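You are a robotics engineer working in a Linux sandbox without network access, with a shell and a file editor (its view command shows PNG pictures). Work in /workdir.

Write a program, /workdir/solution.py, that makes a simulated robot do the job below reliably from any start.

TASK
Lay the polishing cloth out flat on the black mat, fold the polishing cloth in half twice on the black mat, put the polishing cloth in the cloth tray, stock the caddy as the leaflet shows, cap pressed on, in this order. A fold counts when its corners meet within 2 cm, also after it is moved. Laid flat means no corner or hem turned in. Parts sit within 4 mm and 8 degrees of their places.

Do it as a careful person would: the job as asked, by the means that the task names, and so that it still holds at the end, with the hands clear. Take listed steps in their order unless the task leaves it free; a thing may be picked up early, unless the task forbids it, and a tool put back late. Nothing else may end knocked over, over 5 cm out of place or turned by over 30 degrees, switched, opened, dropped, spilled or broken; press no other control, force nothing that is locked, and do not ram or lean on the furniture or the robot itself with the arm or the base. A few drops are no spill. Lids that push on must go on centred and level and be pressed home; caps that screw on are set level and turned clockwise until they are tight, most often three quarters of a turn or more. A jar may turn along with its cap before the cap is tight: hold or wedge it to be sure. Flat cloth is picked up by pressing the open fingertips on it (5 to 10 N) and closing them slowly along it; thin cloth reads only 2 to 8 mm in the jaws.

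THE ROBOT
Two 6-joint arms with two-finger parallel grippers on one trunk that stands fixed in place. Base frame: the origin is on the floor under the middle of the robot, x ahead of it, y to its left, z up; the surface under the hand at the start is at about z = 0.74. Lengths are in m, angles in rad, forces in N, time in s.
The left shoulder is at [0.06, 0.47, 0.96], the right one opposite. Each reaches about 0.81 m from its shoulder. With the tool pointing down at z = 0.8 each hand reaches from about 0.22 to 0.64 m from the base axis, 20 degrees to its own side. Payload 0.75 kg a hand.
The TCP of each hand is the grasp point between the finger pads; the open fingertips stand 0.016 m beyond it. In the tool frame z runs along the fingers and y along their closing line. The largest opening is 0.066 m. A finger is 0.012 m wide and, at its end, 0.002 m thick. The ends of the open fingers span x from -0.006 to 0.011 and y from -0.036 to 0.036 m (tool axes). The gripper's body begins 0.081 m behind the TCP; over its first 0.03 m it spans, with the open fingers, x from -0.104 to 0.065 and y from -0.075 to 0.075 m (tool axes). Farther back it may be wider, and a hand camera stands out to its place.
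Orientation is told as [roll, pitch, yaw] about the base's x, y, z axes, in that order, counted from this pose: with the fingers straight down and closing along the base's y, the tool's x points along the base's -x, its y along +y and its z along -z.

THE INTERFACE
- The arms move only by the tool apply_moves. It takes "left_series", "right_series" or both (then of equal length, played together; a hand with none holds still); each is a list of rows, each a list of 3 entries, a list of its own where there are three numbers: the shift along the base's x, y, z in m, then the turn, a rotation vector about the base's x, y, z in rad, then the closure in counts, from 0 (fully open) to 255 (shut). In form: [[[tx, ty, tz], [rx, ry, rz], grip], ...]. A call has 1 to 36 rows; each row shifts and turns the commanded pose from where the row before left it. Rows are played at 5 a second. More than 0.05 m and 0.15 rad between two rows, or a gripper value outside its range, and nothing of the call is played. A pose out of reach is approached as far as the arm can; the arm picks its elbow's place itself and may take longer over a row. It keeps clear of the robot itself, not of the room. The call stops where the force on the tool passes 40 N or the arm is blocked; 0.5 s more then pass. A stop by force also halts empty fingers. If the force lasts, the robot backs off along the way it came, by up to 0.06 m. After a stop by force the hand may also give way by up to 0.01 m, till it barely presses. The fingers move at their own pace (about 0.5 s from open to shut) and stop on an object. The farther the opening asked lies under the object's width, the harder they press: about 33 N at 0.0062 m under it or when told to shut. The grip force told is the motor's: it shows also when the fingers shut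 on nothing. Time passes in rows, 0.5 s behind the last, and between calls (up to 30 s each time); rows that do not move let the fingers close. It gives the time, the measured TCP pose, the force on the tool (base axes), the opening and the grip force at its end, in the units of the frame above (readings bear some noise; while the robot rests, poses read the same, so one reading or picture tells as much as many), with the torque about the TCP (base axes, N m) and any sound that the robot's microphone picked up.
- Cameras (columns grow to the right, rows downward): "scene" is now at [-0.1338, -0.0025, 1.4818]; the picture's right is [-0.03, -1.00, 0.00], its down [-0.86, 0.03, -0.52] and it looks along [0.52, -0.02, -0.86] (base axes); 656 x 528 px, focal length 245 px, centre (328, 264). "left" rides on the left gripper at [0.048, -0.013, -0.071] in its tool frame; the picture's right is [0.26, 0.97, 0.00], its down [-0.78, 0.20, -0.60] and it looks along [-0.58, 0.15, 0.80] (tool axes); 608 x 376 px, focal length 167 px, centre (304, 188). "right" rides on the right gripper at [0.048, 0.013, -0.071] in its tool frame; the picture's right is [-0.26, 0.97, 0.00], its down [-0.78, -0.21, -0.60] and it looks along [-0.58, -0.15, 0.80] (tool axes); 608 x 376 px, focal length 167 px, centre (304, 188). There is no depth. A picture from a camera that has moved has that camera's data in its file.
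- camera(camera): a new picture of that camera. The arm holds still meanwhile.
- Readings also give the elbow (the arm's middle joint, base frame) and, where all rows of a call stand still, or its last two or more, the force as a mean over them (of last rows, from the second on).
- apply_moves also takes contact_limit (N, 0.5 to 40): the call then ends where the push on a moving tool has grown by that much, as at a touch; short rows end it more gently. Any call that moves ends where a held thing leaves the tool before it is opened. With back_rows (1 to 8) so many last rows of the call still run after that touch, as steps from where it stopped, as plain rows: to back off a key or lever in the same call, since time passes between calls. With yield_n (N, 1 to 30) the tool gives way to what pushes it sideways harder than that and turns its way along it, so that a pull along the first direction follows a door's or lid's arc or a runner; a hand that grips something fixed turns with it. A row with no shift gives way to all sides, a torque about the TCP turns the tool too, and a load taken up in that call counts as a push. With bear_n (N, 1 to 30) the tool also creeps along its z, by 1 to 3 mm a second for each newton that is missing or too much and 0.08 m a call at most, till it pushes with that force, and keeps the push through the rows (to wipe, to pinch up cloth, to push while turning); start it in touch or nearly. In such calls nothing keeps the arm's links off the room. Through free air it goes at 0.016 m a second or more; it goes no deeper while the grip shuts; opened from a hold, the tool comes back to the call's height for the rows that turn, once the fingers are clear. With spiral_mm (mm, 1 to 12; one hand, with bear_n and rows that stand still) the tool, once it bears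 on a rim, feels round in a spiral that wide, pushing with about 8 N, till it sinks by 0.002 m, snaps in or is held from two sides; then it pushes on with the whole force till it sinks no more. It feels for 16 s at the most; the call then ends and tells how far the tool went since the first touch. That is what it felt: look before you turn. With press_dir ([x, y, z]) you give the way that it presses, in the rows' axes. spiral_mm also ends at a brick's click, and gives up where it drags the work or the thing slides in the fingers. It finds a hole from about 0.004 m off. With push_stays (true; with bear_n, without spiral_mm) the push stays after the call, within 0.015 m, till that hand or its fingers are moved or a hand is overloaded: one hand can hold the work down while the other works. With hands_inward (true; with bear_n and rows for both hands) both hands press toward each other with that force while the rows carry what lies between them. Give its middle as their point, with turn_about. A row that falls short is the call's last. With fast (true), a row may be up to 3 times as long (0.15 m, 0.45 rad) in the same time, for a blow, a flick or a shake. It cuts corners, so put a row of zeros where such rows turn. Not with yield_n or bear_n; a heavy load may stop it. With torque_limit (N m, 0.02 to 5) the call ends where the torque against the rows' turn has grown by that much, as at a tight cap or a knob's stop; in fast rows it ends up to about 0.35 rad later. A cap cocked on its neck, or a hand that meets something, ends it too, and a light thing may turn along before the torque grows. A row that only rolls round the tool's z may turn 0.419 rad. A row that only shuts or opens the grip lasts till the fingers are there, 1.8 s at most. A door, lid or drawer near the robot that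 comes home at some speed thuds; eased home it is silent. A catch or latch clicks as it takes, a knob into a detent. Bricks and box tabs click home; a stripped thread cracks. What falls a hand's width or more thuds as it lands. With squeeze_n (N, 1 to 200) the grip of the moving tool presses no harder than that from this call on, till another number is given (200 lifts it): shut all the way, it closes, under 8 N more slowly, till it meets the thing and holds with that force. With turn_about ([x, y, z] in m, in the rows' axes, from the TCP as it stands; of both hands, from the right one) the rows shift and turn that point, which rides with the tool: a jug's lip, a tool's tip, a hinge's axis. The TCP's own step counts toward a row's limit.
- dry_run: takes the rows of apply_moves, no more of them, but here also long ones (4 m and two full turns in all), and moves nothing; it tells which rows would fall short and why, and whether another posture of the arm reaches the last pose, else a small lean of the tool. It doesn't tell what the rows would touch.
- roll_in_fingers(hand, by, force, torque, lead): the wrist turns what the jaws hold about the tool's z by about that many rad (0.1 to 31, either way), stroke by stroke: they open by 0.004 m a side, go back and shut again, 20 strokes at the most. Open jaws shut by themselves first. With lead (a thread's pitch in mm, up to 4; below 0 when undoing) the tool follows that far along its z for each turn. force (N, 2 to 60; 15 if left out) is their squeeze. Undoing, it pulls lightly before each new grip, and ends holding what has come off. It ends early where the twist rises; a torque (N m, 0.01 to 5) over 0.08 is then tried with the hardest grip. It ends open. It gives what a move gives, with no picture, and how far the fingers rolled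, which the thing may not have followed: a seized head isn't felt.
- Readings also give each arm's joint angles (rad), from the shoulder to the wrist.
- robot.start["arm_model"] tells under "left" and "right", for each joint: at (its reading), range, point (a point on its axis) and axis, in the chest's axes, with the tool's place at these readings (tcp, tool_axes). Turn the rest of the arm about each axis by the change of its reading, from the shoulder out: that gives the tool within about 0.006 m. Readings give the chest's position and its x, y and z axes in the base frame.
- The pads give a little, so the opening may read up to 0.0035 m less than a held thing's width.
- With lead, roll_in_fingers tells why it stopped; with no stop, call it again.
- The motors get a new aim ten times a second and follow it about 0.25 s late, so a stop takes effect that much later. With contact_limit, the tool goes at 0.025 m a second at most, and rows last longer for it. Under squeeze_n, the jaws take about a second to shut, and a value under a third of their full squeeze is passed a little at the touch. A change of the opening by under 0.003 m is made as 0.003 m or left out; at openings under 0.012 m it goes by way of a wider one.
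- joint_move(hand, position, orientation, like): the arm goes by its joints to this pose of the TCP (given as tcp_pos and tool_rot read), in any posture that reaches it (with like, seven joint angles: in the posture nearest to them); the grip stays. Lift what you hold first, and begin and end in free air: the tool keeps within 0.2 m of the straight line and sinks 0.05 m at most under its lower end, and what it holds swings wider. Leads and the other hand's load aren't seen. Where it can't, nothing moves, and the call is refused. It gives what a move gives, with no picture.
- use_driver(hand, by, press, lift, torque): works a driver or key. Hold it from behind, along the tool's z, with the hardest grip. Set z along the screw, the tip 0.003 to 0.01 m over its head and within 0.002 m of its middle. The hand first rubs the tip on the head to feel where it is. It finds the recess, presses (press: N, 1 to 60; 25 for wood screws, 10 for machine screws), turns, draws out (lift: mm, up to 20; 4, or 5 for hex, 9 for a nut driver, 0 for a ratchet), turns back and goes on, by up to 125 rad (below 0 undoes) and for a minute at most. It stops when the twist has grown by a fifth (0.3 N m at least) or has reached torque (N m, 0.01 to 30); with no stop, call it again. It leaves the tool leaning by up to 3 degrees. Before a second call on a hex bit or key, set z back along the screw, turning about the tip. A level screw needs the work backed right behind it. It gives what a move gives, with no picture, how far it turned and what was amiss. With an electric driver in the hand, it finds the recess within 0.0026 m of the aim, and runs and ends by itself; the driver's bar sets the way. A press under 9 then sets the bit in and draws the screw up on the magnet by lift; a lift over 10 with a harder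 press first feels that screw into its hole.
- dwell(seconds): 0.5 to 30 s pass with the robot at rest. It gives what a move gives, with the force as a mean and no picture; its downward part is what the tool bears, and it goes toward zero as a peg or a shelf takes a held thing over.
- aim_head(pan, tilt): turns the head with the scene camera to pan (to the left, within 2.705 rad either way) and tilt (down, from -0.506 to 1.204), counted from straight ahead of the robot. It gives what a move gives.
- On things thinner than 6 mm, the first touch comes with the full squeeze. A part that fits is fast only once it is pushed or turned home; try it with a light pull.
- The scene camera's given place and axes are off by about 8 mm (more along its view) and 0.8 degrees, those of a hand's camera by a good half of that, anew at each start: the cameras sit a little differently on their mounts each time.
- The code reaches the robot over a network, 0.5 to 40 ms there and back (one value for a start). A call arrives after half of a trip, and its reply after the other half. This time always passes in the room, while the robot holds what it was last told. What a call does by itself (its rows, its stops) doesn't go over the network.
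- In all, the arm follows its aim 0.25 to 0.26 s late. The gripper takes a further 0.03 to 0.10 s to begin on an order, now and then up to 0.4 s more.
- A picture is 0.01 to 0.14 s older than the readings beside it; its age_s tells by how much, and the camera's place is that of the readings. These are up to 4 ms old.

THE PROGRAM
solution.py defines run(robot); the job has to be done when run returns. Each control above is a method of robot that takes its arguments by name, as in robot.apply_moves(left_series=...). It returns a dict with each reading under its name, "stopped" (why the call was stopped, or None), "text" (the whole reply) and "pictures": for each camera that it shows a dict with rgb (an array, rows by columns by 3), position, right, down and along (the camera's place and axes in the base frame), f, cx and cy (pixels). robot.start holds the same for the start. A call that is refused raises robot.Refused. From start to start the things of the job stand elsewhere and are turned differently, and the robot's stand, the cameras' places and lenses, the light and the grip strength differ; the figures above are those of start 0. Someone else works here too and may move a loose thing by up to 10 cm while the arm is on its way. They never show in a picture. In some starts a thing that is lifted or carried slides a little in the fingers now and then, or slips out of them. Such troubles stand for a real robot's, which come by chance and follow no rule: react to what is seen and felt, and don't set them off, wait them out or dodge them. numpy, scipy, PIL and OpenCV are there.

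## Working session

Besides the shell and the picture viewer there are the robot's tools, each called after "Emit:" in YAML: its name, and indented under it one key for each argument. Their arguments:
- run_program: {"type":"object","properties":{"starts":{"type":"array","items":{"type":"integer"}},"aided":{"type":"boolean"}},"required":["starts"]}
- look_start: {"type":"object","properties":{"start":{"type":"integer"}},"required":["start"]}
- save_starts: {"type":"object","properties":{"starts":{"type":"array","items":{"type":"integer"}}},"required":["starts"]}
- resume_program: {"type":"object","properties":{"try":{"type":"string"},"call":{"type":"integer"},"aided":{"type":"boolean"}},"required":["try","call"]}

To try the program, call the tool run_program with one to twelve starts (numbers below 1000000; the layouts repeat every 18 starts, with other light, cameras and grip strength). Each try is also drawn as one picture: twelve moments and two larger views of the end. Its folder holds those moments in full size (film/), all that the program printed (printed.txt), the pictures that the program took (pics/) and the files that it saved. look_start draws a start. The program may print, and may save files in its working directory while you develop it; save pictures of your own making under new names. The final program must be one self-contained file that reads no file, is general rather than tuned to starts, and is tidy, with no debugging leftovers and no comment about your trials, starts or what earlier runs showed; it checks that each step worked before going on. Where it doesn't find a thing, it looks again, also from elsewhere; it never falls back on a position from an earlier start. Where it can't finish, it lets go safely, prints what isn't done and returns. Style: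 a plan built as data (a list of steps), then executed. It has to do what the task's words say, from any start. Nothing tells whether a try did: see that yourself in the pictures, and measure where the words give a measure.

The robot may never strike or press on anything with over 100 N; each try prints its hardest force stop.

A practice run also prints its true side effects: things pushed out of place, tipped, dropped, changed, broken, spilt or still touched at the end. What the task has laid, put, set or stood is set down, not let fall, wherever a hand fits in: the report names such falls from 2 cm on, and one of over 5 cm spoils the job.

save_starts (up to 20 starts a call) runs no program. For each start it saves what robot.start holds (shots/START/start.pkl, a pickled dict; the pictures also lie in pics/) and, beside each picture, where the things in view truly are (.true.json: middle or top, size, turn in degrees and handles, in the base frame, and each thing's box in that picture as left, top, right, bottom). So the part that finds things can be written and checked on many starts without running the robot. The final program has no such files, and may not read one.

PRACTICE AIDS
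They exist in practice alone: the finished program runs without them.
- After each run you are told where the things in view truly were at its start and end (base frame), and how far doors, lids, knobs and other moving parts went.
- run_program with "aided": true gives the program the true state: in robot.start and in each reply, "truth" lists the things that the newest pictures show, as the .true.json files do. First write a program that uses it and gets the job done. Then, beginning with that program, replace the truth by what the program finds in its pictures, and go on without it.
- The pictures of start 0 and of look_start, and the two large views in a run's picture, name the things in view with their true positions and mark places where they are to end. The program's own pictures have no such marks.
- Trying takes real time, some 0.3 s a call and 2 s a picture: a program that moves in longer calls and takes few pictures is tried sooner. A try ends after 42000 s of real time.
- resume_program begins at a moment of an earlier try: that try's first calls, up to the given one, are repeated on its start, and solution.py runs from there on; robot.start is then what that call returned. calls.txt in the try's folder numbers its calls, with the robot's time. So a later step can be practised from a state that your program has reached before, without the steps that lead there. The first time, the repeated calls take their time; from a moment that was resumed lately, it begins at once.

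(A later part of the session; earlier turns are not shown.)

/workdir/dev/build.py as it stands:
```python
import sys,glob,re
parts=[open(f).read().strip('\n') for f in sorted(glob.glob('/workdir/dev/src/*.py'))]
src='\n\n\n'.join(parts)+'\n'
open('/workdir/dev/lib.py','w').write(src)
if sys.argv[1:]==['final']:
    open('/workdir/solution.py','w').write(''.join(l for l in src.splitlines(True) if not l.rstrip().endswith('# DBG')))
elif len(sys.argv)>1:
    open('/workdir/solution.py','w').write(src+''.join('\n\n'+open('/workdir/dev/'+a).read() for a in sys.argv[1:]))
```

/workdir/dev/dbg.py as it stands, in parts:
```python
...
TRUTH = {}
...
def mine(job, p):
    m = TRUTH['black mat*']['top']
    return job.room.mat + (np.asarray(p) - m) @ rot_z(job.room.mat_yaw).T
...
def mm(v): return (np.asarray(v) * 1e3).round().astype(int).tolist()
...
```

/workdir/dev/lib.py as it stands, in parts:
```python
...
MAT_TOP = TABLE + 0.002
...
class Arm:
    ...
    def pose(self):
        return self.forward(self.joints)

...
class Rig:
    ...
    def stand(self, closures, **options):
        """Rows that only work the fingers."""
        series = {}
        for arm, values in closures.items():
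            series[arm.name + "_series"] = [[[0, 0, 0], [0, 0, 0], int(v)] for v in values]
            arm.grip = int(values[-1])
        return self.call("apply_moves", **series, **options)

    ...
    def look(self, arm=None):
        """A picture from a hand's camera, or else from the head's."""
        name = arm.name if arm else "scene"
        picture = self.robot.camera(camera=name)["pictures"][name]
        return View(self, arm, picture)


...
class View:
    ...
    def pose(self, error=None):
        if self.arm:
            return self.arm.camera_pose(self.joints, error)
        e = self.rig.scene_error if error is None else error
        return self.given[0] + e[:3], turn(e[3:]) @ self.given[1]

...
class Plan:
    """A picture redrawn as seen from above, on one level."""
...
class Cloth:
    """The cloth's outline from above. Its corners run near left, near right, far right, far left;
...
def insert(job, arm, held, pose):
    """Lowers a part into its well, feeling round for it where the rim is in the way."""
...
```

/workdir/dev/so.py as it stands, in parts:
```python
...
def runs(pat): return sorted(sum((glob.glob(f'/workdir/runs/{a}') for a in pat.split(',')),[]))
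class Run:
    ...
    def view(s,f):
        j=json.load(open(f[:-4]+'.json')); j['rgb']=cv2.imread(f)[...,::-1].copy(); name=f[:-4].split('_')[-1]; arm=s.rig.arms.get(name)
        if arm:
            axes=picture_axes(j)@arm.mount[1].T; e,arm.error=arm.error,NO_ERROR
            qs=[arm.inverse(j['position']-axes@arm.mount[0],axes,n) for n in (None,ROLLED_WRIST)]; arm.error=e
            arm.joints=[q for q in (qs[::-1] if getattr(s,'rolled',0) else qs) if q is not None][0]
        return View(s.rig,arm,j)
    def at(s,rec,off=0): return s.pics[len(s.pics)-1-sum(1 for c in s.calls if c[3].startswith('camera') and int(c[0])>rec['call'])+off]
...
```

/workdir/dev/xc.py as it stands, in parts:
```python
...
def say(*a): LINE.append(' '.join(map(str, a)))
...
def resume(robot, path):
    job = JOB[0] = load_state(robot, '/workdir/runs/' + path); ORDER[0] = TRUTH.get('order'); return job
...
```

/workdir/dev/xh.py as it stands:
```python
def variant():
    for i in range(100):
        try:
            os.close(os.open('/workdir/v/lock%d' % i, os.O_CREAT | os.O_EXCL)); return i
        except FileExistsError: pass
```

Emit:
run_program:
  starts: [504,522,540,506,524,542,503,521,539,509,527,545]
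  aided: true

```text
start 504: the program ran to its end; ended at 736 s after 506 calls; force stops 0; side effects: none; picture: runs/148_start504/film.png
truly, at the start (base frame, m): polishing cloth middle [0.363, 0.294, 0.754], its own corners [[0.311, 0.366, 0.741], [0.277, 0.201, 0.745], [0.458, 0.208, 0.755], [0.456, 0.375, 0.741]], 37% lying open; black mat top [0.455, -0.05, 0.742], turned -90.0 degrees; cloth tray top [0.365, -0.395, 0.744], turned -90.0 degrees; cleaning caddy middle [0.516, 0.227, 0.757], turned -81.0 degrees; dropper bottle middle [0.533, -0.288, 0.78], turned 96.0 degrees; dust blower middle [0.644, -0.338, 0.797], turned 45.0 degrees; swab tube middle [0.545, -0.378, 0.78], turned -37.0 degrees; dropper cap middle [0.367, -0.574, 0.75], turned 5.0 degrees; cloth tray middle [0.365, -0.395, 0.752], turned -90.0 degrees
truly, at the end (base frame, m): polishing cloth middle [0.366, -0.404, 0.749], its own corners [[0.285, -0.327, 0.745], [0.291, -0.329, 0.745], [0.326, -0.313, 0.754], [0.289, -0.35, 0.746]], 29% lying open; black mat top [0.455, -0.05, 0.742], turned -90.0 degrees; cloth tray top [0.365, -0.395, 0.744], turned -90.0 degrees; cleaning caddy middle [0.517, 0.227, 0.757], turned -80.0 degrees; dropper bottle middle [0.508, 0.28, 0.792], turned 97.0 degrees; dust blower middle [0.518, 0.224, 0.811], turned 62.0 degrees; swab tube middle [0.527, 0.171, 0.794], turned -30.0 degrees; dropper cap middle [0.508, 0.28, 0.826], turned -179.0 degrees; cloth tray middle [0.365, -0.395, 0.752], turned -90.0 degrees
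   [call 489 stopped: stopped in row 10 (left hand): it sank and bears again, or is held from two sides; the commanded pose is now the measured one]
V0 | F-9,1,-4,0 | F0,-1,-6,3 | flat4 | turn@153 22,40 | t-3/5 | dz-1.4 | s0.0 | f2@238 x 23 -23 4 y -31 -4 -1 W54 | w3.0 | tray@268 x 35 -2 -6 y 16 -21 2 W53 | SPIRAL [1, -2, 1] | nozzle 2 | END ttle[0, 1, 0]  cap[0, 1, 0] ower[0, 1, 2] tube[0, 2, 2] | []

start 522: the program ran to its end; ended at 852 s after 575 calls; force stops 0; side effects: none; picture: runs/148_start522/film.png
truly, at the start (base frame, m): polishing cloth middle [0.363, 0.294, 0.754], its own corners [[0.311, 0.366, 0.741], [0.277, 0.201, 0.745], [0.458, 0.208, 0.755], [0.456, 0.375, 0.741]], 37% lying open; black mat top [0.455, -0.05, 0.742], turned -90.0 degrees; cloth tray top [0.365, -0.395, 0.744], turned -90.0 degrees; cleaning caddy middle [0.516, 0.227, 0.757], turned -81.0 degrees; dropper bottle middle [0.533, -0.288, 0.78], turned 96.0 degrees; dust blower middle [0.644, -0.338, 0.797], turned 45.0 degrees; swab tube middle [0.545, -0.378, 0.78], turned -37.0 degrees; dropper cap middle [0.367, -0.574, 0.75], turned 5.0 degrees; cloth tray middle [0.365, -0.395, 0.752], turned -90.0 degrees
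truly, at the end (base frame, m): polishing cloth middle [0.362, -0.4, 0.75], its own corners [[0.288, -0.327, 0.75], [0.3, -0.325, 0.745], [0.297, -0.325, 0.749], [0.295, -0.322, 0.751]], 26% lying open; black mat top [0.455, -0.05, 0.742], turned -90.0 degrees; cloth tray top [0.365, -0.395, 0.744], turned -90.0 degrees; cleaning caddy middle [0.516, 0.227, 0.757], turned -81.0 degrees; dropper bottle middle [0.508, 0.28, 0.792], turned 94.0 degrees; dust blower middle [0.517, 0.223, 0.811], turned 59.0 degrees; swab tube middle [0.526, 0.17, 0.794], turned -35.0 degrees; dropper cap middle [0.508, 0.28, 0.826], turned 178.0 degrees; cloth tray middle [0.365, -0.395, 0.752], turned -90.0 degrees
Could not fold the cloth in half: the cloth no longer lies flat.
Looking again for the dropper cap: the cap is not where it was.
   [call 558 stopped: stopped in row 10 (left hand): it sank and bears again, or is held from two sides; the commanded pose is now the measured one]
V0 | N-23,-7,1,-1 | F-4,-2,-2,0 | F-8,6,-1,-2 | F-2,2,-5,5 | flat7 | FAIL@138 | F-3,3,-5,5 | flat8 | turn@190 2,3 | t2/6 | dz-2.0 | s0.0 | f2@273 x 1 0 7 y 4 6 -12 W20 | w8.8 | tray@305 x -3 -5 -12 y 0 3 -2 W13 | SPIRAL [3, -1, -2] | nozzle 2 | END ttle[0, 1, 0]  cap[0, 1, 0] ower[0, 0, 2] tube[1, 1, 2] | []

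start 540: the program ran to its end; ended at 798 s after 548 calls; force stops 0; side effects: none; picture: runs/148_start540/film.png
truly, at the start (base frame, m): polishing cloth middle [0.363, 0.294, 0.754], its own corners [[0.311, 0.366, 0.741], [0.277, 0.201, 0.745], [0.458, 0.208, 0.755], [0.456, 0.375, 0.741]], 37% lying open; black mat top [0.455, -0.05, 0.742], turned -90.0 degrees; cloth tray top [0.365, -0.395, 0.744], turned -90.0 degrees; cleaning caddy middle [0.516, 0.227, 0.757], turned -81.0 degrees; dropper bottle middle [0.533, -0.288, 0.78], turned 96.0 degrees; dust blower middle [0.644, -0.338, 0.797], turned 45.0 degrees; swab tube middle [0.545, -0.378, 0.78], turned -37.0 degrees; dropper cap middle [0.367, -0.574, 0.75], turned 5.0 degrees; cloth tray middle [0.365, -0.395, 0.752], turned -90.0 degrees
truly, at the end (base frame, m): polishing cloth middle [0.37, -0.397, 0.749], its own corners [[0.286, -0.332, 0.75], [0.321, -0.313, 0.745], [0.32, -0.311, 0.753], [0.297, -0.325, 0.745]], 28% lying open; black mat top [0.455, -0.05, 0.742], turned -90.0 degrees; cloth tray top [0.365, -0.395, 0.744], turned -90.0 degrees; cleaning caddy middle [0.555, 0.263, 0.756], turned -84.0 degrees; dropper bottle middle [0.549, 0.317, 0.792], turned 98.0 degrees; dust blower middle [0.555, 0.258, 0.809], turned 46.0 degrees; swab tube middle [0.56, 0.206, 0.792], turned -37.0 degrees; dropper cap middle [0.549, 0.317, 0.826], turned 179.0 degrees; cloth tray middle [0.365, -0.395, 0.752], turned -90.0 degrees
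Could not make room for folding: the caddy is not in the fingers.
V0 | F-9,-6,-6,4 | N-16,4,-6,4 | F0,-1,-2,-2 | F-1,2,-9,-3 | F-2,2,-6,-6 | flat8 | FAIL@157 | turn@214 4,2 | t-2/5 | dz-2.5 | s0.0 | f2@299 x 1 -14 -19 y 2 21 19 W30 | w8.8 | tray@329 x -1 -24 -35 y 2 -12 -19 W40 | nozzle 1 | END ttle[0, 1, 0]  cap[0, 1, 0] ower[0, -1, 0] tube[-1, 1, 0] | []

start 506: the program ran to its end; ended at 1048 s after 658 calls; force stops 0; side effects: none; picture: runs/148_start506/film.png
truly, at the start (base frame, m): polishing cloth middle [0.363, 0.294, 0.754], its own corners [[0.311, 0.366, 0.741], [0.277, 0.201, 0.745], [0.458, 0.208, 0.755], [0.456, 0.375, 0.741]], 37% lying open; black mat top [0.455, -0.05, 0.742], turned -90.0 degrees; cloth tray top [0.396, -0.436, 0.744], turned -90.0 degrees; cleaning caddy middle [0.557, 0.181, 0.757], turned -103.0 degrees; dropper bottle middle [0.67, -0.318, 0.78], turned 177.0 degrees; dust blower middle [0.609, -0.573, 0.797], turned 76.0 degrees; swab tube middle [0.404, -0.581, 0.78], turned -71.0 degrees; dropper cap middle [0.636, -0.372, 0.75], turned -178.0 degrees; cloth tray middle [0.396, -0.436, 0.752], turned -90.0 degrees
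truly, at the end (base frame, m): polishing cloth middle [0.421, -0.044, 0.744], its own corners [[0.276, 0.105, 0.743], [0.284, -0.191, 0.745], [0.569, -0.179, 0.752], [0.538, 0.114, 0.743]], 93% lying open; black mat top [0.455, -0.05, 0.742], turned -90.0 degrees; cloth tray top [0.396, -0.436, 0.744], turned -90.0 degrees; cleaning caddy middle [0.559, 0.182, 0.757], turned -103.0 degrees; dropper bottle middle [0.571, 0.234, 0.792], turned -177.0 degrees; dust blower middle [0.558, 0.179, 0.811], turned -133.0 degrees; swab tube middle [0.545, 0.126, 0.795], turned -41.0 degrees; dropper cap middle [0.571, 0.234, 0.826], turned 158.0 degrees; cloth tray middle [0.396, -0.436, 0.752], turned -90.0 degrees
Could not fold the cloth in half: the fingers did not get the cloth's middle.
Could not fold the cloth in half: the fingers did not get the cloth's middle.
Could not fold the cloth in half: the cloth no longer lies flat.
Could not fold the cloth in half: the fingers did not get the cloth's middle.
   [call 477 stopped: stopped in row 10 (left hand): it sank and bears again, or is held from two sides; the commanded pose is now the measured one]
V0 | N-28,-4,-1,-6 | F-3,-2,-5,-2 | F-4,-2,-4,-1 | F-13,5,-1,-3 | N-4,3,-8,3 | F-2,-8,-2,1 | flat9 | FAIL@187 | F-2,-4,0,-3 | F-6,4,-3,-6 | F-7,5,-9,-2 | F-5,-5,-2,-4 | F-9,5,-7,-2 | flat15 | FAIL@280 | N-5,-21,-6,-30 | N-9,-15,-6,5 | F-7,0,2,-8 | F-5,1,0,-8 | F-11,0,-4,1 | flat20 | FAIL@336 | F-8,0,-5,-2 | F-2,1,-4,-2 | F-6,1,-1,-3 | F-9,0,2,-4 | F-7,1,0,-6 | flat25 | FAIL@414 | SPIRAL [2, -1, -3] | nozzle 1 | END ttle[0, 1, 0]  cap[0, 1, 0] ower[0, 1, 2] tube[-1, 1, 3] | ['fold the cloth in half', 'turn the halved cloth', 'fold the cloth in half again', 'put the cloth in the tray']

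start 524: the program ran to its end; ended at 999 s after 660 calls; force stops 0; side effects: none; picture: runs/148_start524/film.png
truly, at the start (base frame, m): polishing cloth middle [0.363, 0.294, 0.754], its own corners [[0.311, 0.366, 0.741], [0.277, 0.201, 0.745], [0.458, 0.208, 0.755], [0.456, 0.375, 0.741]], 37% lying open; black mat top [0.455, -0.05, 0.742], turned -90.0 degrees; cloth tray top [0.396, -0.436, 0.744], turned -90.0 degrees; cleaning caddy middle [0.557, 0.181, 0.757], turned -103.0 degrees; dropper bottle middle [0.67, -0.318, 0.78], turned 177.0 degrees; dust blower middle [0.609, -0.573, 0.797], turned 76.0 degrees; swab tube middle [0.404, -0.581, 0.78], turned -71.0 degrees; dropper cap middle [0.636, -0.372, 0.75], turned -178.0 degrees; cloth tray middle [0.396, -0.436, 0.752], turned -90.0 degrees
truly, at the end (base frame, m): polishing cloth middle [0.409, -0.433, 0.75], its own corners [[0.341, -0.367, 0.755], [0.35, -0.352, 0.745], [0.348, -0.35, 0.751], [0.343, -0.361, 0.749]], 27% lying open; black mat top [0.455, -0.05, 0.742], turned -90.0 degrees; cloth tray top [0.396, -0.436, 0.744], turned -90.0 degrees; cleaning caddy middle [0.558, 0.182, 0.757], turned -103.0 degrees; dropper bottle middle [0.571, 0.235, 0.792], turned 100.0 degrees; dust blower middle [0.559, 0.178, 0.811], turned -134.0 degrees; swab tube middle [0.546, 0.126, 0.795], turned -41.0 degrees; dropper cap middle [0.571, 0.235, 0.826], turned -174.0 degrees; cloth tray middle [0.396, -0.436, 0.752], turned -90.0 degrees
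Could not fold the cloth in half: the fingers did not get the cloth's middle.
V0 | N-31,0,-8,-2 | F-7,-12,-3,5 | F-8,4,-5,0 | F-2,5,-4,-2 | F-1,3,1,-7 | flat8 | FAIL@183 | F-1,-7,1,-4 | F-6,2,0,-5 | F-3,4,-4,-4 | F-3,3,-5,-3 | F-7,0,1,-6 | flat14 | turn@303 3,2 | t1/6 | dz-2.6 | s0.0 | f2@389 x 2 -6 -10 y 3 8 3 W18 | w8.4 | tray@420 x -2 -7 -9 y 2 -9 -15 W20 | nozzle 3 | END ttle[1, 2, 0]  cap[1, 2, 0] ower[2, 0, 2] tube[1, 1, 3] | []

start 542: the program ran to its end; ended at 898 s after 573 calls; force stops 0; side effects: none; picture: runs/148_start542/film.png
truly, at the start (base frame, m): polishing cloth middle [0.363, 0.294, 0.754], its own corners [[0.311, 0.366, 0.741], [0.277, 0.201, 0.745], [0.458, 0.208, 0.755], [0.456, 0.375, 0.741]], 37% lying open; black mat top [0.455, -0.05, 0.742], turned -90.0 degrees; cloth tray top [0.396, -0.436, 0.744], turned -90.0 degrees; cleaning caddy middle [0.557, 0.181, 0.757], turned -103.0 degrees; dropper bottle middle [0.67, -0.318, 0.78], turned 177.0 degrees; dust blower middle [0.609, -0.573, 0.797], turned 76.0 degrees; swab tube middle [0.404, -0.581, 0.78], turned -71.0 degrees; dropper cap middle [0.636, -0.372, 0.75], turned -178.0 degrees; cloth tray middle [0.396, -0.436, 0.752], turned -90.0 degrees
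truly, at the end (base frame, m): polishing cloth middle [0.404, -0.434, 0.749], its own corners [[0.339, -0.354, 0.75], [0.334, -0.367, 0.745], [0.331, -0.361, 0.748], [0.332, -0.357, 0.751]], 26% lying open; black mat top [0.455, -0.05, 0.742], turned -90.0 degrees; cloth tray top [0.396, -0.436, 0.744], turned -90.0 degrees; cleaning caddy middle [0.558, 0.184, 0.757], turned -103.0 degrees; dropper bottle middle [0.57, 0.236, 0.792], turned 177.0 degrees; dust blower middle [0.559, 0.181, 0.811], turned -120.0 degrees; swab tube middle [0.545, 0.128, 0.795], turned -40.0 degrees; dropper cap middle [0.57, 0.236, 0.826], turned -56.0 degrees; cloth tray middle [0.396, -0.436, 0.752], turned -90.0 degrees
   [call 384 stopped: stopped in row 10 (left hand): it sank and bears again, or is held from two sides; the commanded pose is now the measured one]
Looking again for the dropper cap: the dropper cap is not where it was.
V0 | F-4,3,-8,0 | F-4,-2,-1,-5 | F-8,1,-2,0 | F0,-2,-3,-2 | F-7,2,-2,1 | flat9 | turn@214 10,7 | t-0/10 | dz-2.2 | s0.0 | f2@292 x 8 8 24 y 4 4 -13 W27 | w3.8 | tray@322 x -3 -2 5 y 6 10 13 W15 | SPIRAL [1, -1, -1] | nozzle 3 | END ttle[0, 1, 0]  cap[0, 1, 0] ower[2, 1, 2] tube[0, 1, 3] | []

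start 503: the program ran to its end; ended at 867 s after 583 calls; force stops 0; side effects: none; picture: runs/148_start503/film.png
truly, at the start (base frame, m): polishing cloth middle [0.363, 0.294, 0.754], its own corners [[0.311, 0.366, 0.741], [0.277, 0.201, 0.745], [0.458, 0.208, 0.755], [0.456, 0.375, 0.741]], 37% lying open; black mat top [0.455, -0.05, 0.742], turned -90.0 degrees; cloth tray top [0.405, -0.427, 0.744], turned -105.0 degrees; cleaning caddy middle [0.559, 0.204, 0.757], turned 107.0 degrees; dropper bottle middle [0.753, -0.406, 0.78], turned -103.0 degrees; dust blower middle [0.599, -0.289, 0.797], turned 49.0 degrees; swab tube middle [0.665, -0.5, 0.78], turned 71.0 degrees; dropper cap middle [0.749, -0.347, 0.75], turned 21.0 degrees; cloth tray middle [0.405, -0.427, 0.752], turned -105.0 degrees
truly, at the end (base frame, m): polishing cloth middle [0.408, -0.436, 0.75], its own corners [[0.367, -0.34, 0.749], [0.36, -0.353, 0.745], [0.361, -0.348, 0.747], [0.362, -0.343, 0.748]], 27% lying open; black mat top [0.455, -0.05, 0.742], turned -90.0 degrees; cloth tray top [0.405, -0.427, 0.744], turned -105.0 degrees; cleaning caddy middle [0.561, 0.206, 0.757], turned 107.0 degrees; dropper bottle middle [0.578, 0.156, 0.794], turned -90.0 degrees; dust blower middle [0.559, 0.211, 0.811], turned 80.0 degrees; swab tube middle [0.544, 0.262, 0.793], turned 91.0 degrees; dropper cap middle [0.577, 0.156, 0.828], turned 120.0 degrees; cloth tray middle [0.405, -0.427, 0.752], turned -105.0 degrees
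Could not put the caddy back: the caddy is not in the fingers.
V0 | N-17,0,-5,2 | F0,-6,-4,4 | F-4,-2,-3,3 | F-8,1,-2,1 | F0,4,-10,3 | flat8 | turn@208 8,4 | t0/6 | dz-0.9 | s0.0 | f2@296 x 6 11 22 y 0 0 -11 W25 | w3.0 | tray@326 x 1 2 7 y 5 10 13 W15 | FAIL@342 | nozzle 1 | END ttle[2, 0, 2]  cap[1, 0, 2] ower[-1, 1, 2] tube[0, 0, 1] | []

start 521: the program ran to its end; ended at 987 s after 628 calls; force stops 0; side effects: none; picture: runs/148_start521/film.png
truly, at the start (base frame, m): polishing cloth middle [0.363, 0.294, 0.754], its own corners [[0.311, 0.366, 0.741], [0.277, 0.201, 0.745], [0.458, 0.208, 0.755], [0.456, 0.375, 0.741]], 37% lying open; black mat top [0.455, -0.05, 0.742], turned -90.0 degrees; cloth tray top [0.405, -0.427, 0.744], turned -105.0 degrees; cleaning caddy middle [0.559, 0.204, 0.757], turned 107.0 degrees; dropper bottle middle [0.753, -0.406, 0.78], turned -103.0 degrees; dust blower middle [0.599, -0.289, 0.797], turned 49.0 degrees; swab tube middle [0.665, -0.5, 0.78], turned 71.0 degrees; dropper cap middle [0.749, -0.347, 0.75], turned 21.0 degrees; cloth tray middle [0.405, -0.427, 0.752], turned -105.0 degrees
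truly, at the end (base frame, m): polishing cloth middle [0.41, -0.43, 0.749], its own corners [[0.348, -0.344, 0.748], [0.367, -0.344, 0.745], [0.365, -0.342, 0.748], [0.354, -0.342, 0.747]], 27% lying open; black mat top [0.455, -0.05, 0.742], turned -90.0 degrees; cloth tray top [0.405, -0.427, 0.744], turned -105.0 degrees; cleaning caddy middle [0.56, 0.205, 0.757], turned 107.0 degrees; dropper bottle middle [0.576, 0.155, 0.794], turned -89.0 degrees; dust blower middle [0.559, 0.21, 0.811], turned 94.0 degrees; swab tube middle [0.543, 0.261, 0.793], turned 87.0 degrees; dropper cap middle [0.576, 0.155, 0.828], turned 120.0 degrees; cloth tray middle [0.405, -0.427, 0.752], turned -105.0 degrees
   [call 445 stopped: stopped in row 10 (left hand): it sank and bears again, or is held from two sides; the commanded pose is now the measured one]
   [call 611 stopped: stopped in row 10 (left hand): it sank and bears again, or is held from two sides; the commanded pose is now the measured one]
V0 | N-6,-21,-72,-1 | SHAKE | N-17,-3,-6,-13 | N-20,-4,-9,2 | F-8,-6,-7,1 | F-15,-1,-6,2 | F-6,0,-4,0 | flat12 | turn@273 4,3 | t-1/6 | dz-1.8 | s0.0 | f2@356 x 1 -3 -3 y 4 15 10 W16 | w9.0 | tray@383 x -2 -13 -19 y 2 2 0 W19 | SPIRAL [2, -1, -2] | SPIRAL [2, -1, -1] | nozzle 3 | END ttle[1, 0, 2]  cap[1, 0, 2] ower[0, 1, 2] tube[0, 0, 1] | []

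start 539: the program ran to its end; ended at 1393 s after 892 calls; force stops 0; side effects: none; picture: runs/148_start539/film.png
truly, at the start (base frame, m): polishing cloth middle [0.363, 0.294, 0.754], its own corners [[0.311, 0.366, 0.741], [0.277, 0.201, 0.745], [0.458, 0.208, 0.755], [0.456, 0.375, 0.741]], 37% lying open; black mat top [0.455, -0.05, 0.742], turned -90.0 degrees; cloth tray top [0.405, -0.427, 0.744], turned -105.0 degrees; cleaning caddy middle [0.559, 0.204, 0.757], turned 107.0 degrees; dropper bottle middle [0.753, -0.406, 0.78], turned -103.0 degrees; dust blower middle [0.599, -0.289, 0.797], turned 49.0 degrees; swab tube middle [0.665, -0.5, 0.78], turned 71.0 degrees; dropper cap middle [0.749, -0.347, 0.75], turned 21.0 degrees; cloth tray middle [0.405, -0.427, 0.752], turned -105.0 degrees
truly, at the end (base frame, m): polishing cloth middle [0.402, -0.428, 0.749], its own corners [[0.339, -0.34, 0.749], [0.351, -0.345, 0.745], [0.351, -0.345, 0.747], [0.345, -0.342, 0.749]], 27% lying open; black mat top [0.455, -0.05, 0.742], turned -90.0 degrees; cloth tray top [0.405, -0.427, 0.744], turned -105.0 degrees; cleaning caddy middle [0.555, 0.205, 0.757], turned 112.0 degrees; dropper bottle middle [0.575, 0.157, 0.794], turned -96.0 degrees; dust blower middle [0.553, 0.21, 0.811], turned 94.0 degrees; swab tube middle [0.533, 0.26, 0.793], turned 100.0 degrees; dropper cap middle [0.575, 0.157, 0.828], turned 180.0 degrees; cloth tray middle [0.405, -0.427, 0.752], turned -105.0 degrees
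Could not fold the cloth in half: the fingers did not get the cloth's middle.
Could not fold the cloth in half: the fingers did not get the cloth's middle.
Could not put the caddy back: the caddy is not in the fingers.
Looking again for the dropper bottle: the dropper bottle does not go into its well.
Looking again for the dropper cap: a part slipped out of the fingers.
Looking again for the dropper cap: a part slipped out of the fingers.
Looking again for the dropper cap: the cap is not where it was.
V0 | F-7,-9,-1,2 | F-9,3,-1,-4 | F1,3,-5,0 | flat6 | FAIL@153 | N-2,-8,-5,-28 | F-2,-7,-3,4 | F-5,5,-6,3 | F1,4,-1,-3 | F-2,6,0,-2 | flat11 | FAIL@242 | N1,-19,-6,-30 | N1,-20,-6,2 | F-3,1,-7,1 | F-1,2,-1,-7 | F-1,3,2,-5 | flat17 | turn@361 6,3 | t-1/6 | dz-1.0 | s0.0 | f2@443 x 2 1 15 y -1 6 -2 W17 | w9.7 | tray@473 x 0 -6 -12 y 0 3 5 W14 | FAIL@489 | SPIRAL [1, -1, -3] | SPIRAL [1, 0, -1] | nozzle 1 | END ttle[0, 1, 2]  cap[0, 1, 2] ower[0, 1, 2] tube[0, 1, 1] | []

start 509: the program ran to its end; ended at 771 s after 517 calls; force stops 0; side effects: none; picture: runs/148_start509/film.png
truly, at the start (base frame, m): polishing cloth middle [0.409, 0.319, 0.741], its own corners [[0.254, 0.477, 0.741], [0.251, 0.175, 0.741], [0.555, 0.167, 0.742], [0.558, 0.467, 0.741]], 100% lying open; black mat top [0.455, -0.05, 0.742], turned -90.0 degrees; cloth tray top [0.38, -0.397, 0.744], turned -94.0 degrees; cleaning caddy middle [0.594, 0.324, 0.756], turned 98.0 degrees; dropper bottle middle [0.705, -0.269, 0.78], turned 14.0 degrees; dust blower middle [0.714, -0.375, 0.797], turned 174.0 degrees; swab tube middle [0.567, -0.531, 0.78], turned 108.0 degrees; dropper cap middle [0.612, -0.306, 0.75], turned 33.0 degrees; cloth tray middle [0.38, -0.397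, 0.752], turned -94.0 degrees
truly, at the end (base frame, m): polishing cloth middle [0.39, -0.39, 0.749], its own corners [[0.326, -0.31, 0.751], [0.334, -0.308, 0.745], [0.333, -0.307, 0.748], [0.33, -0.311, 0.749]], 26% lying open; black mat top [0.455, -0.05, 0.742], turned -90.0 degrees; cloth tray top [0.38, -0.397, 0.744], turned -94.0 degrees; cleaning caddy middle [0.594, 0.324, 0.756], turned 98.0 degrees; dropper bottle middle [0.602, 0.271, 0.792], turned 59.0 degrees; dust blower middle [0.592, 0.328, 0.809], turned -111.0 degrees; swab tube middle [0.585, 0.381, 0.792], turned 108.0 degrees; dropper cap middle [0.602, 0.271, 0.826], turned 150.0 degrees; cloth tray middle [0.38, -0.397, 0.752], turned -94.0 degrees
   [call 500 stopped: stopped in row 10 (left hand): it sank and bears again, or is held from two sides; the commanded pose is now the measured one]
V0 | F0,-2,-6,5 | F-3,-3,-1,5 | F-6,-1,-2,5 | flat6 | turn@163 7,6 | t1/7 | dz-0.7 | s0.0 | f2@257 x 5 -3 0 y 4 6 5 W8 | w9.7 | tray@289 x -1 -4 -8 y 1 -3 -2 W10 | SPIRAL [1, -1, -3] | nozzle 1 | END ttle[1, -1, 0]  cap[1, -1, 0] ower[-1, 0, 0] tube[-1, -1, 0] | []

start 527: the program ran to its end; ended at 758 s after 501 calls; force stops 0; side effects: none; picture: runs/148_start527/film.png
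truly, at the start (base frame, m): polishing cloth middle [0.409, 0.319, 0.741], its own corners [[0.254, 0.477, 0.741], [0.251, 0.175, 0.741], [0.555, 0.167, 0.742], [0.558, 0.467, 0.741]], 100% lying open; black mat top [0.455, -0.05, 0.742], turned -90.0 degrees; cloth tray top [0.38, -0.397, 0.744], turned -94.0 degrees; cleaning caddy middle [0.594, 0.324, 0.756], turned 98.0 degrees; dropper bottle middle [0.705, -0.269, 0.78], turned 14.0 degrees; dust blower middle [0.714, -0.375, 0.797], turned 174.0 degrees; swab tube middle [0.567, -0.531, 0.78], turned 108.0 degrees; dropper cap middle [0.612, -0.306, 0.75], turned 33.0 degrees; cloth tray middle [0.38, -0.397, 0.752], turned -94.0 degrees
truly, at the end (base frame, m): polishing cloth middle [0.383, -0.401, 0.749], its own corners [[0.316, -0.323, 0.75], [0.324, -0.319, 0.745], [0.324, -0.316, 0.748], [0.319, -0.325, 0.748]], 27% lying open; black mat top [0.455, -0.05, 0.742], turned -90.0 degrees; cloth tray top [0.38, -0.397, 0.744], turned -94.0 degrees; cleaning caddy middle [0.594, 0.324, 0.756], turned 98.0 degrees; dropper bottle middle [0.602, 0.271, 0.792], turned 59.0 degrees; dust blower middle [0.594, 0.327, 0.809], turned -111.0 degrees; swab tube middle [0.585, 0.381, 0.792], turned 109.0 degrees; dropper cap middle [0.602, 0.271, 0.826], turned 151.0 degrees; cloth tray middle [0.38, -0.397, 0.752], turned -94.0 degrees
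V0 | F0,2,0,0 | flat4 | turn@140 4,3 | t0/3 | t1/7 | dz-2.4 | s0.0 | f2@226 x 2 -6 0 y 2 6 2 W9 | w8.3 | tray@256 x 0 -5 -8 y 3 -6 -4 W11 | nozzle 2 | END ttle[1, -1, 0]  cap[1, -1, 0] ower[1, -1, 0] tube[-1, -1, 0] | []

start 545: the program ran to its end; ended at 710 s after 489 calls; force stops 0; side effects: none; picture: runs/148_start545/film.png
truly, at the start (base frame, m): polishing cloth middle [0.409, 0.319, 0.741], its own corners [[0.254, 0.477, 0.741], [0.251, 0.175, 0.741], [0.555, 0.167, 0.742], [0.558, 0.467, 0.741]], 100% lying open; black mat top [0.455, -0.05, 0.742], turned -90.0 degrees; cloth tray top [0.38, -0.397, 0.744], turned -94.0 degrees; cleaning caddy middle [0.594, 0.324, 0.756], turned 98.0 degrees; dropper bottle middle [0.705, -0.269, 0.78], turned 14.0 degrees; dust blower middle [0.714, -0.375, 0.797], turned 174.0 degrees; swab tube middle [0.567, -0.531, 0.78], turned 108.0 degrees; dropper cap middle [0.612, -0.306, 0.75], turned 33.0 degrees; cloth tray middle [0.38, -0.397, 0.752], turned -94.0 degrees
truly, at the end (base frame, m): polishing cloth middle [0.383, -0.398, 0.749], its own corners [[0.316, -0.315, 0.75], [0.326, -0.321, 0.745], [0.326, -0.319, 0.747], [0.318, -0.316, 0.748]], 27% lying open; black mat top [0.455, -0.05, 0.742], turned -90.0 degrees; cloth tray top [0.38, -0.397, 0.744], turned -94.0 degrees; cleaning caddy middle [0.594, 0.324, 0.756], turned 98.0 degrees; dropper bottle middle [0.601, 0.27, 0.792], turned 59.0 degrees; dust blower middle [0.593, 0.328, 0.809], turned -112.0 degrees; swab tube middle [0.585, 0.381, 0.792], turned 108.0 degrees; dropper cap middle [0.601, 0.27, 0.826], turned 150.0 degrees; cloth tray middle [0.38, -0.397, 0.752], turned -94.0 degrees
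V0 | F-1,3,-3,2 | flat4 | turn@149 4,3 | t-5/6 | dz-0.8 | s0.0 | f2@232 x 4 3 9 y 1 9 4 W11 | w3.6 | tray@262 x 0 -8 -10 y 2 5 6 W13 | nozzle 0 | END ttle[0, -2, 0]  cap[0, -2, 0] ower[0, 0, 0] tube[-1, -1, 0] | []
```

```bash
cd /workdir; sed -n 322,346p runs/148_start503/calls.txt; ls runs/148_start503/pics | sort -n | tr '\n' ' '; ls runs/148_start503/film
```

```text
322 456.4 s apply_moves
323 460.4 s joint_move
324 460.4 s camera
325 460.6 s camera
326 460.6 s camera
327 460.7 s camera
328 463.8 s apply_moves
329 464.7 s apply_moves
330 465.7 s dwell
331 465.7 s camera
332 469.4 s apply_moves
333 470.9 s apply_moves
334 471.6 s apply_moves
335 472.4 s apply_moves
336 473.1 s apply_moves
337 473.9 s apply_moves
338 474.6 s apply_moves
339 475.7 s apply_moves
340 478.2 s apply_moves
341 479.9 s apply_moves
342 480.9 s apply_moves
343 482.0 s apply_moves
344 483.3 s apply_moves
345 486.4 s apply_moves
346 486.4 s camera
000_left.json 000_left.png 000_right.json 000_right.png 000_scene.json 000_scene.png 003_scene.json 003_scene.png 006_left.json 006_left.png 007_right.json 007_right.png 011_left.json 011_left.png 012_right.json 012_right.png 015_left.json 015_left.png 016_right.json 016_right.png 020_left.json 020_left.png 021_right.json 021_right.png 025_left.json 025_left.png 026_right.json 026_right.png 029_left.json 029_left.png 030_right.json 030_right.png 034_left.json 034_left.png 035_right.json 035_right.png 039_left.json 039_left.png 040_right.json 040_right.png 042_scene.json 042_scene.png 043_scene.json 043_scene.png 044_scene.json 044_scene.png 071_scene.json 071_scene.png 088_scene.json 088_scene.png 104_scene.json 104_scene.png 117_scene.json 117_scene.png 132_scene.json 132_scene.png 145_scene.json 145_scene.png 158_scene.json 158_scene.png 159_scene.json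 159_scene.png 160_scene.json 160_scene.png 164_left.json 164_left.png 183_scene.json 183_scene.png 184_scene.json 184_scene.png 201_left.json 201_left.png 202_right.json 202_right.png 203_left.json 203_left.png 204_right.json 204_right.png 222_scene.json 222_scene.png 223_scene.json 223_scene.png 224_scene.json 224_scene.png 238_scene.json 238_scene.png 239_scene.json 239_scene.png 240_scene.json 240_scene.png 254_left.json 254_left.png 288_left.json 288_left.png 289_scene.json 289_scene.png 303_scene.json 303_scene.png 304_scene.json 304_scene.png 311_scene.json 311_scene.png 330_scene.json 330_scene.png 331_scene.json 331_scene.png 332_scene.json 332_scene.png 333_scene.json 333_scene.png 348_scene.json 348_scene.png 359_scene.json 359_scene.png 360_scene.json 360_scene.png 361_scene.json 361_scene.png 362_scene.json 362_scene.png 366_left.json 366_left.png 382_scene.json 382_scene.png 386_left.json 386_left.png 404_scene.json 404_scene.png 408_left.json 408_left.png 413_right.json 413_right.png 431_left.json 431_left.png 451_scene.json 451_scene.png 455_left.json 455_left.png 457_scene.json 457_scene.png 461_left.json 461_left.png 466_right.json 466_right.png 484_left.json 484_left.png 489_left.json 489_left.png 495_left.json 495_left.png 519_scene.json 519_scene.png 523_left.json 523_left.png 525_scene.json 525_scene.png 529_left.json 529_left.png 534_right.json 534_right.png 552_left.json 552_left.png 569_scene.json 569_scene.png 573_left.json 573_left.png 575_scene.json 575_scene.png 579_left.json 579_left.png 584_right.json 584_right.png 601_left.json 601_left.png 616_scene.json 616_scene.png 620_left.json 620_left.png 624_left.json 624_left.png 627_scene.json 627_scene.png 00_0s.png
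01_82s.png
02_145s.png
03_264s.png
04_345s.png
05_423s.png
06_461s.png
07_546s.png
08_629s.png
09_710s.png
10_787s.png
11_867s.png
```

```bash
cd /workdir; python3 - <<'E'
import cv2,numpy as np
cv2.imwrite('v/a.png',np.hstack([cv2.imread(f'runs/148_start503/pics/{k}_left.png')[:,40:570] for k in (164,366,386)]))
E
sed -n 346,368p runs/148_start503/calls.txt | tr '\n' ';'
```

```text
346 486.4 s camera;347 489.9 s apply_moves;348 490.9 s apply_moves;349 491.9 s dwell;350 491.9 s camera;351 495.7 s apply_moves;352 497.2 s apply_moves;353 497.9 s apply_moves;354 498.6 s apply_moves;355 499.4 s apply_moves;356 500.3 s apply_moves;357 501.0 s apply_moves;358 501.9 s apply_moves;359 504.2 s apply_moves;360 505.2 s apply_moves;361 507.9 s apply_moves;362 510.2 s apply_moves;363 511.5 s apply_moves;364 512.4 s apply_moves;365 513.8 s apply_moves;366 516.9 s apply_moves;367 516.9 s camera;368 520.6 s apply_moves;
```

View /workdir/v/a.png

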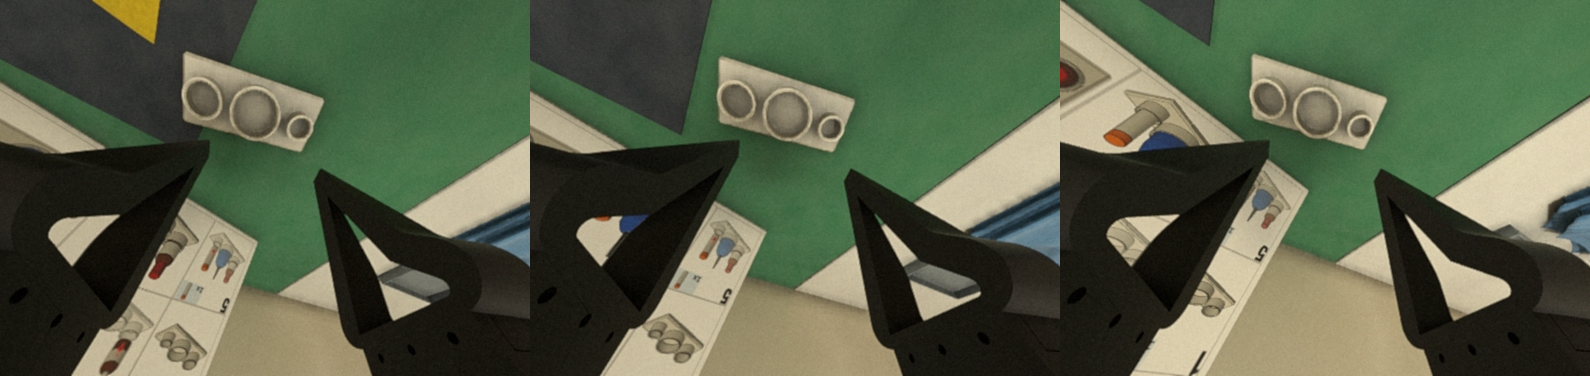

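```bash
cd /workdir; ls runs/148_start503/*.pkl; cat > dev/x60.py <<'E'
def main(robot):
    try:
        job = resume(robot, '148_start503/state326.pkl'); rig = job.rig; arm = rig.left; arm.grip = 0; V = variant()
        def st(): rig.look(arm); t = TRUTH['cleaning caddy']; say(mm(mine(job, t['centre']) - arm.tip), t['yaw'], t['tilt'], mm(arm.width), arm.force, arm.pose[1][:, 2].round(2), arm.pose[1][:, 1].round(2))
        st(); rig.stand({arm: [255] * 8}, squeeze_n=[200.0, 12.0][V]); st()
    finally: print(' | '.join(LINE))
E
rm -f v/lock*; python3 dev/build.py dbg.py xh.py xc.py x60.py
```

```text
runs/148_start503/res.pkl
runs/148_start503/state134.pkl
runs/148_start503/state193.pkl
runs/148_start503/state208.pkl
runs/148_start503/state296.pkl
runs/148_start503/state326.pkl
runs/148_start503/state37.pkl
```

Emit:
resume_program:
  try: "148_start503"
  call: 339
  aided: true

```text
start 503: the program ran to its end; ended at 479 s after 4 calls; force stops 0; side effects: none; picture: runs/149_start503/film.png
truly, at the start (base frame, m): polishing cloth middle [0.363, 0.294, 0.754], its own corners [[0.311, 0.366, 0.741], [0.277, 0.201, 0.745], [0.458, 0.208, 0.755], [0.456, 0.375, 0.741]], 37% lying open; black mat top [0.455, -0.05, 0.742], turned -90.0 degrees; cloth tray top [0.405, -0.427, 0.744], turned -105.0 degrees; cleaning caddy middle [0.559, 0.204, 0.757], turned 107.0 degrees; dropper bottle middle [0.753, -0.406, 0.78], turned -103.0 degrees; dust blower middle [0.599, -0.289, 0.797], turned 49.0 degrees; swab tube middle [0.665, -0.5, 0.78], turned 71.0 degrees; dropper cap middle [0.749, -0.347, 0.75], turned 21.0 degrees; cloth tray middle [0.405, -0.427, 0.752], turned -105.0 degrees
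truly, at the end (base frame, m): polishing cloth middle [0.403, -0.434, 0.75], its own corners [[0.352, -0.339, 0.75], [0.355, -0.353, 0.745], [0.356, -0.349, 0.747], [0.357, -0.34, 0.749]], 26% lying open; black mat top [0.455, -0.05, 0.742], turned -90.0 degrees; cloth tray top [0.405, -0.427, 0.744], turned -105.0 degrees; cleaning caddy middle [0.654, 0.292, 0.756], turned 107.0 degrees; dropper bottle middle [0.753, -0.406, 0.78], turned -103.0 degrees; dust blower middle [0.599, -0.289, 0.797], turned 49.0 degrees; swab tube middle [0.665, -0.5, 0.78], turned 71.0 degrees; dropper cap middle [0.749, -0.347, 0.75], turned 21.0 degrees; leaflet middle [0.83, 0.125, 0.873], turned -103.0 degrees; cloth tray middle [0.405, -0.427, 0.752], turned -105.0 degrees
[95, 20, -5] 107.0 0 66 [ 1.  -0.6  0.7] [ 0. -0. -1.] [0.96 0.29 0.  ] | [98, 18, -2] 107.0 0 0 [-2.5  0.4  1. ] [-0.01  0.   -1.  ] [ 0.96  0.29 -0.01]
```

Emit:
resume_program:
  try: "148_start503"
  call: 339
  aided: true

```text
start 503: the program ran to its end; ended at 482 s after 4 calls; force stops 0; side effects: none; picture: runs/150_start503/film.png
truly, at the start (base frame, m): polishing cloth middle [0.363, 0.294, 0.754], its own corners [[0.311, 0.366, 0.741], [0.277, 0.201, 0.745], [0.458, 0.208, 0.755], [0.456, 0.375, 0.741]], 37% lying open; black mat top [0.455, -0.05, 0.742], turned -90.0 degrees; cloth tray top [0.405, -0.427, 0.744], turned -105.0 degrees; cleaning caddy middle [0.559, 0.204, 0.757], turned 107.0 degrees; dropper bottle middle [0.753, -0.406, 0.78], turned -103.0 degrees; dust blower middle [0.599, -0.289, 0.797], turned 49.0 degrees; swab tube middle [0.665, -0.5, 0.78], turned 71.0 degrees; dropper cap middle [0.749, -0.347, 0.75], turned 21.0 degrees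; cloth tray middle [0.405, -0.427, 0.752], turned -105.0 degrees
truly, at the end (base frame, m): polishing cloth middle [0.403, -0.434, 0.75], its own corners [[0.352, -0.339, 0.75], [0.355, -0.353, 0.745], [0.356, -0.349, 0.747], [0.357, -0.34, 0.749]], 26% lying open; black mat top [0.455, -0.05, 0.742], turned -90.0 degrees; cloth tray top [0.405, -0.427, 0.744], turned -105.0 degrees; cleaning caddy middle [0.654, 0.292, 0.756], turned 107.0 degrees; dropper bottle middle [0.753, -0.406, 0.78], turned -103.0 degrees; dust blower middle [0.599, -0.289, 0.797], turned 49.0 degrees; swab tube middle [0.665, -0.5, 0.78], turned 71.0 degrees; dropper cap middle [0.749, -0.347, 0.75], turned 21.0 degrees; leaflet middle [0.83, 0.125, 0.873], turned -103.0 degrees; cloth tray middle [0.405, -0.427, 0.752], turned -105.0 degrees
[95, 20, -5] 107.0 0 66 [ 1.  -0.6  0.7] [ 0. -0. -1.] [0.96 0.29 0.  ] | [96, 18, -1] 107.0 0 1 [-0.4 -0.4  0.6] [ 0.  0. -1.] [0.96 0.29 0.  ]
```

```bash
cd /workdir; python3 - <<'E'
import sys; sys.path.insert(0,'/workdir/dev')
from so import *
tiles=[]
for r in runs('148*'):
    R=Run(r); o=[]
    for rec in R.res:
        if rec.get('tag')=='ridge':
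            o.append('%d/%d w%.1f/%.1f'%(*np.array(rec['extra'])*1e3,*np.array(rec['w'])*1e3))
    print(R.name,o)
E
cat dev/ha.py | head -30
```

```text
148_503 ['139/138 w2.2/2.2']
148_504 ['137/140 w2.2/1.9']
148_506 ['138/148 w2.2/2.0', '136/147 w2.2/2.2', '137/150 w2.2/2.4']
148_509 ['138/137 w2.2/2.2']
148_521 ['137/135 w2.2/2.2']
148_522 ['137/132 w2.0/2.6']
148_524 ['137/148 w2.1/2.1', '137/130 w2.1/2.5']
148_527 ['136/135 w2.9/2.2']
148_539 ['136/146 w2.1/2.3', '138/144 w2.1/2.1', '137/130 w2.1/2.3']
148_540 ['137/136 w2.2/2.6']
148_542 ['133/143 w2.2/2.3']
148_545 ['137/137 w2.1/2.1']
# ha.py RUN side cols x0 x1 y0 y1 scale skip step: crops of hand pictures after the survey
import sys,glob,cv2,numpy as np,os
run,side=sys.argv[1:3]; cols,x0,x1,y0,y1=map(int,sys.argv[3:8]); sc=float(sys.argv[8]); skip,step=map(int,sys.argv[9:11]); ims=[]
for r in sorted(glob.glob(f'/workdir/runs/{run}')):
    for k,f in enumerate(sorted(glob.glob(r+f'/pics/*{side}.png'),key=lambda f:int(os.path.basename(f).split('_')[0]))[skip::step]):
        im=cv2.resize(np.ascontiguousarray(cv2.imread(f)[::-1,::-1][y0:y1,x0:x1]),None,fx=sc,fy=sc,interpolation=cv2.INTER_CUBIC)
        cv2.putText(im,'%s.%d'%(r[-3:],k),(4,14),0,0.45,(0,0,255),2); ims.append(im)
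while len(ims)%cols: ims.append(ims[0]*0)
cv2.imwrite('/workdir/v/a.png',np.vstack([np.hstack(ims[i:i+cols]) for i in range(0,len(ims),cols)]));print(len(ims))
```

```bash
cd /workdir; cat > dev/rv.py <<'E'
# top view before each ridge, and the hands' views from above at the ridge
import sys; sys.path.insert(0,'/workdir/dev')
from so import *
tiles=[]
for r in runs(sys.argv[1]):
    R=Run(r)
    for rec in R.res:
        if rec.get('tag')=='ridge':
            k=R.pics.index(R.at(rec)); v=R.view(R.pics[k-2]); c=Cloth(v,R.room); m=c.centre
            lo,hi=m[:2]-.175,m[:2]+.175
            im=Plan(v,MAT_TOP,lo,hi,0.001).rgb[:350,:350]; g=im[...,0]; md=np.median(g[100:250,100:250]); im=np.dstack([128+(g/md-1)*900]*3); im=cv2.GaussianBlur(im,(0,0),1.5)
            h=Plan(R.view(R.pics[k]),MAT_TOP,lo,hi,0.001).rgb[:350,:150]
            im=np.ascontiguousarray(np.clip(np.hstack([h,im]),0,255).astype(np.uint8)[::-1,::-1,::-1])
            for p in (rec['L'],rec['R']): cv2.circle(im,(int((hi[1]-p[1])*1e3),int((hi[0]-p[0])*1e3)),3,(0,0,255),-1)
            cv2.putText(im,R.name+' %d/%d'%tuple(np.array(rec['extra'])*1e3),(3,14),0,.5,(0,255,255),1); tiles.append(im)
            d=rec['c']-np.array([rec['L'],rec['R'],rec['R'],rec['L']]); d0=c.corners-np.array([rec['L'],rec['R'],rec['R'],rec['L']]); print(R.name,'nl nr fr fl before',(d0@c.ahead*1e3).round(),'after',(d@c.ahead*1e3).round())
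n=int(sys.argv[2])
while len(tiles)%n: tiles.append(0*tiles[0])
cv2.imwrite('/workdir/v/a.png',np.vstack([np.hstack(tiles[i:i+n]) for i in range(0,len(tiles),n)]))
E
python3 dev/build.py; python3 dev/rv.py '148_start504,148_start506,148_start524,148_start542,148_start503,148_start545' 3
```

```text
148_503 nl nr fr fl before [-152. -151.  150.  151.] after [-140. -130.  132.  127.]
148_504 nl nr fr fl before [-158. -155.  144.  146.] after [-137. -148.  121.  129.]
148_506 nl nr fr fl before [-157. -145.  145.  144.] after [-138. -133.  133.  128.]
148_506 nl nr fr fl before [-148. -149.  156.  146.] after [-136. -132.  134.  129.]
148_506 nl nr fr fl before [-150. -152.  149.  145.] after [-138. -130.  136.  128.]
148_524 nl nr fr fl before [-153. -152.  151.  143.] after [-139. -131.  133.  128.]
148_524 nl nr fr fl before [-157. -150.  150.  137.] after [-138. -131.  130.  127.]
148_542 nl nr fr fl before [-159. -150.  151.  142.] after [-136. -132.  131.  131.]
148_545 nl nr fr fl before [-155. -148.  149.  149.] after [-139. -136.  133.  129.]
```

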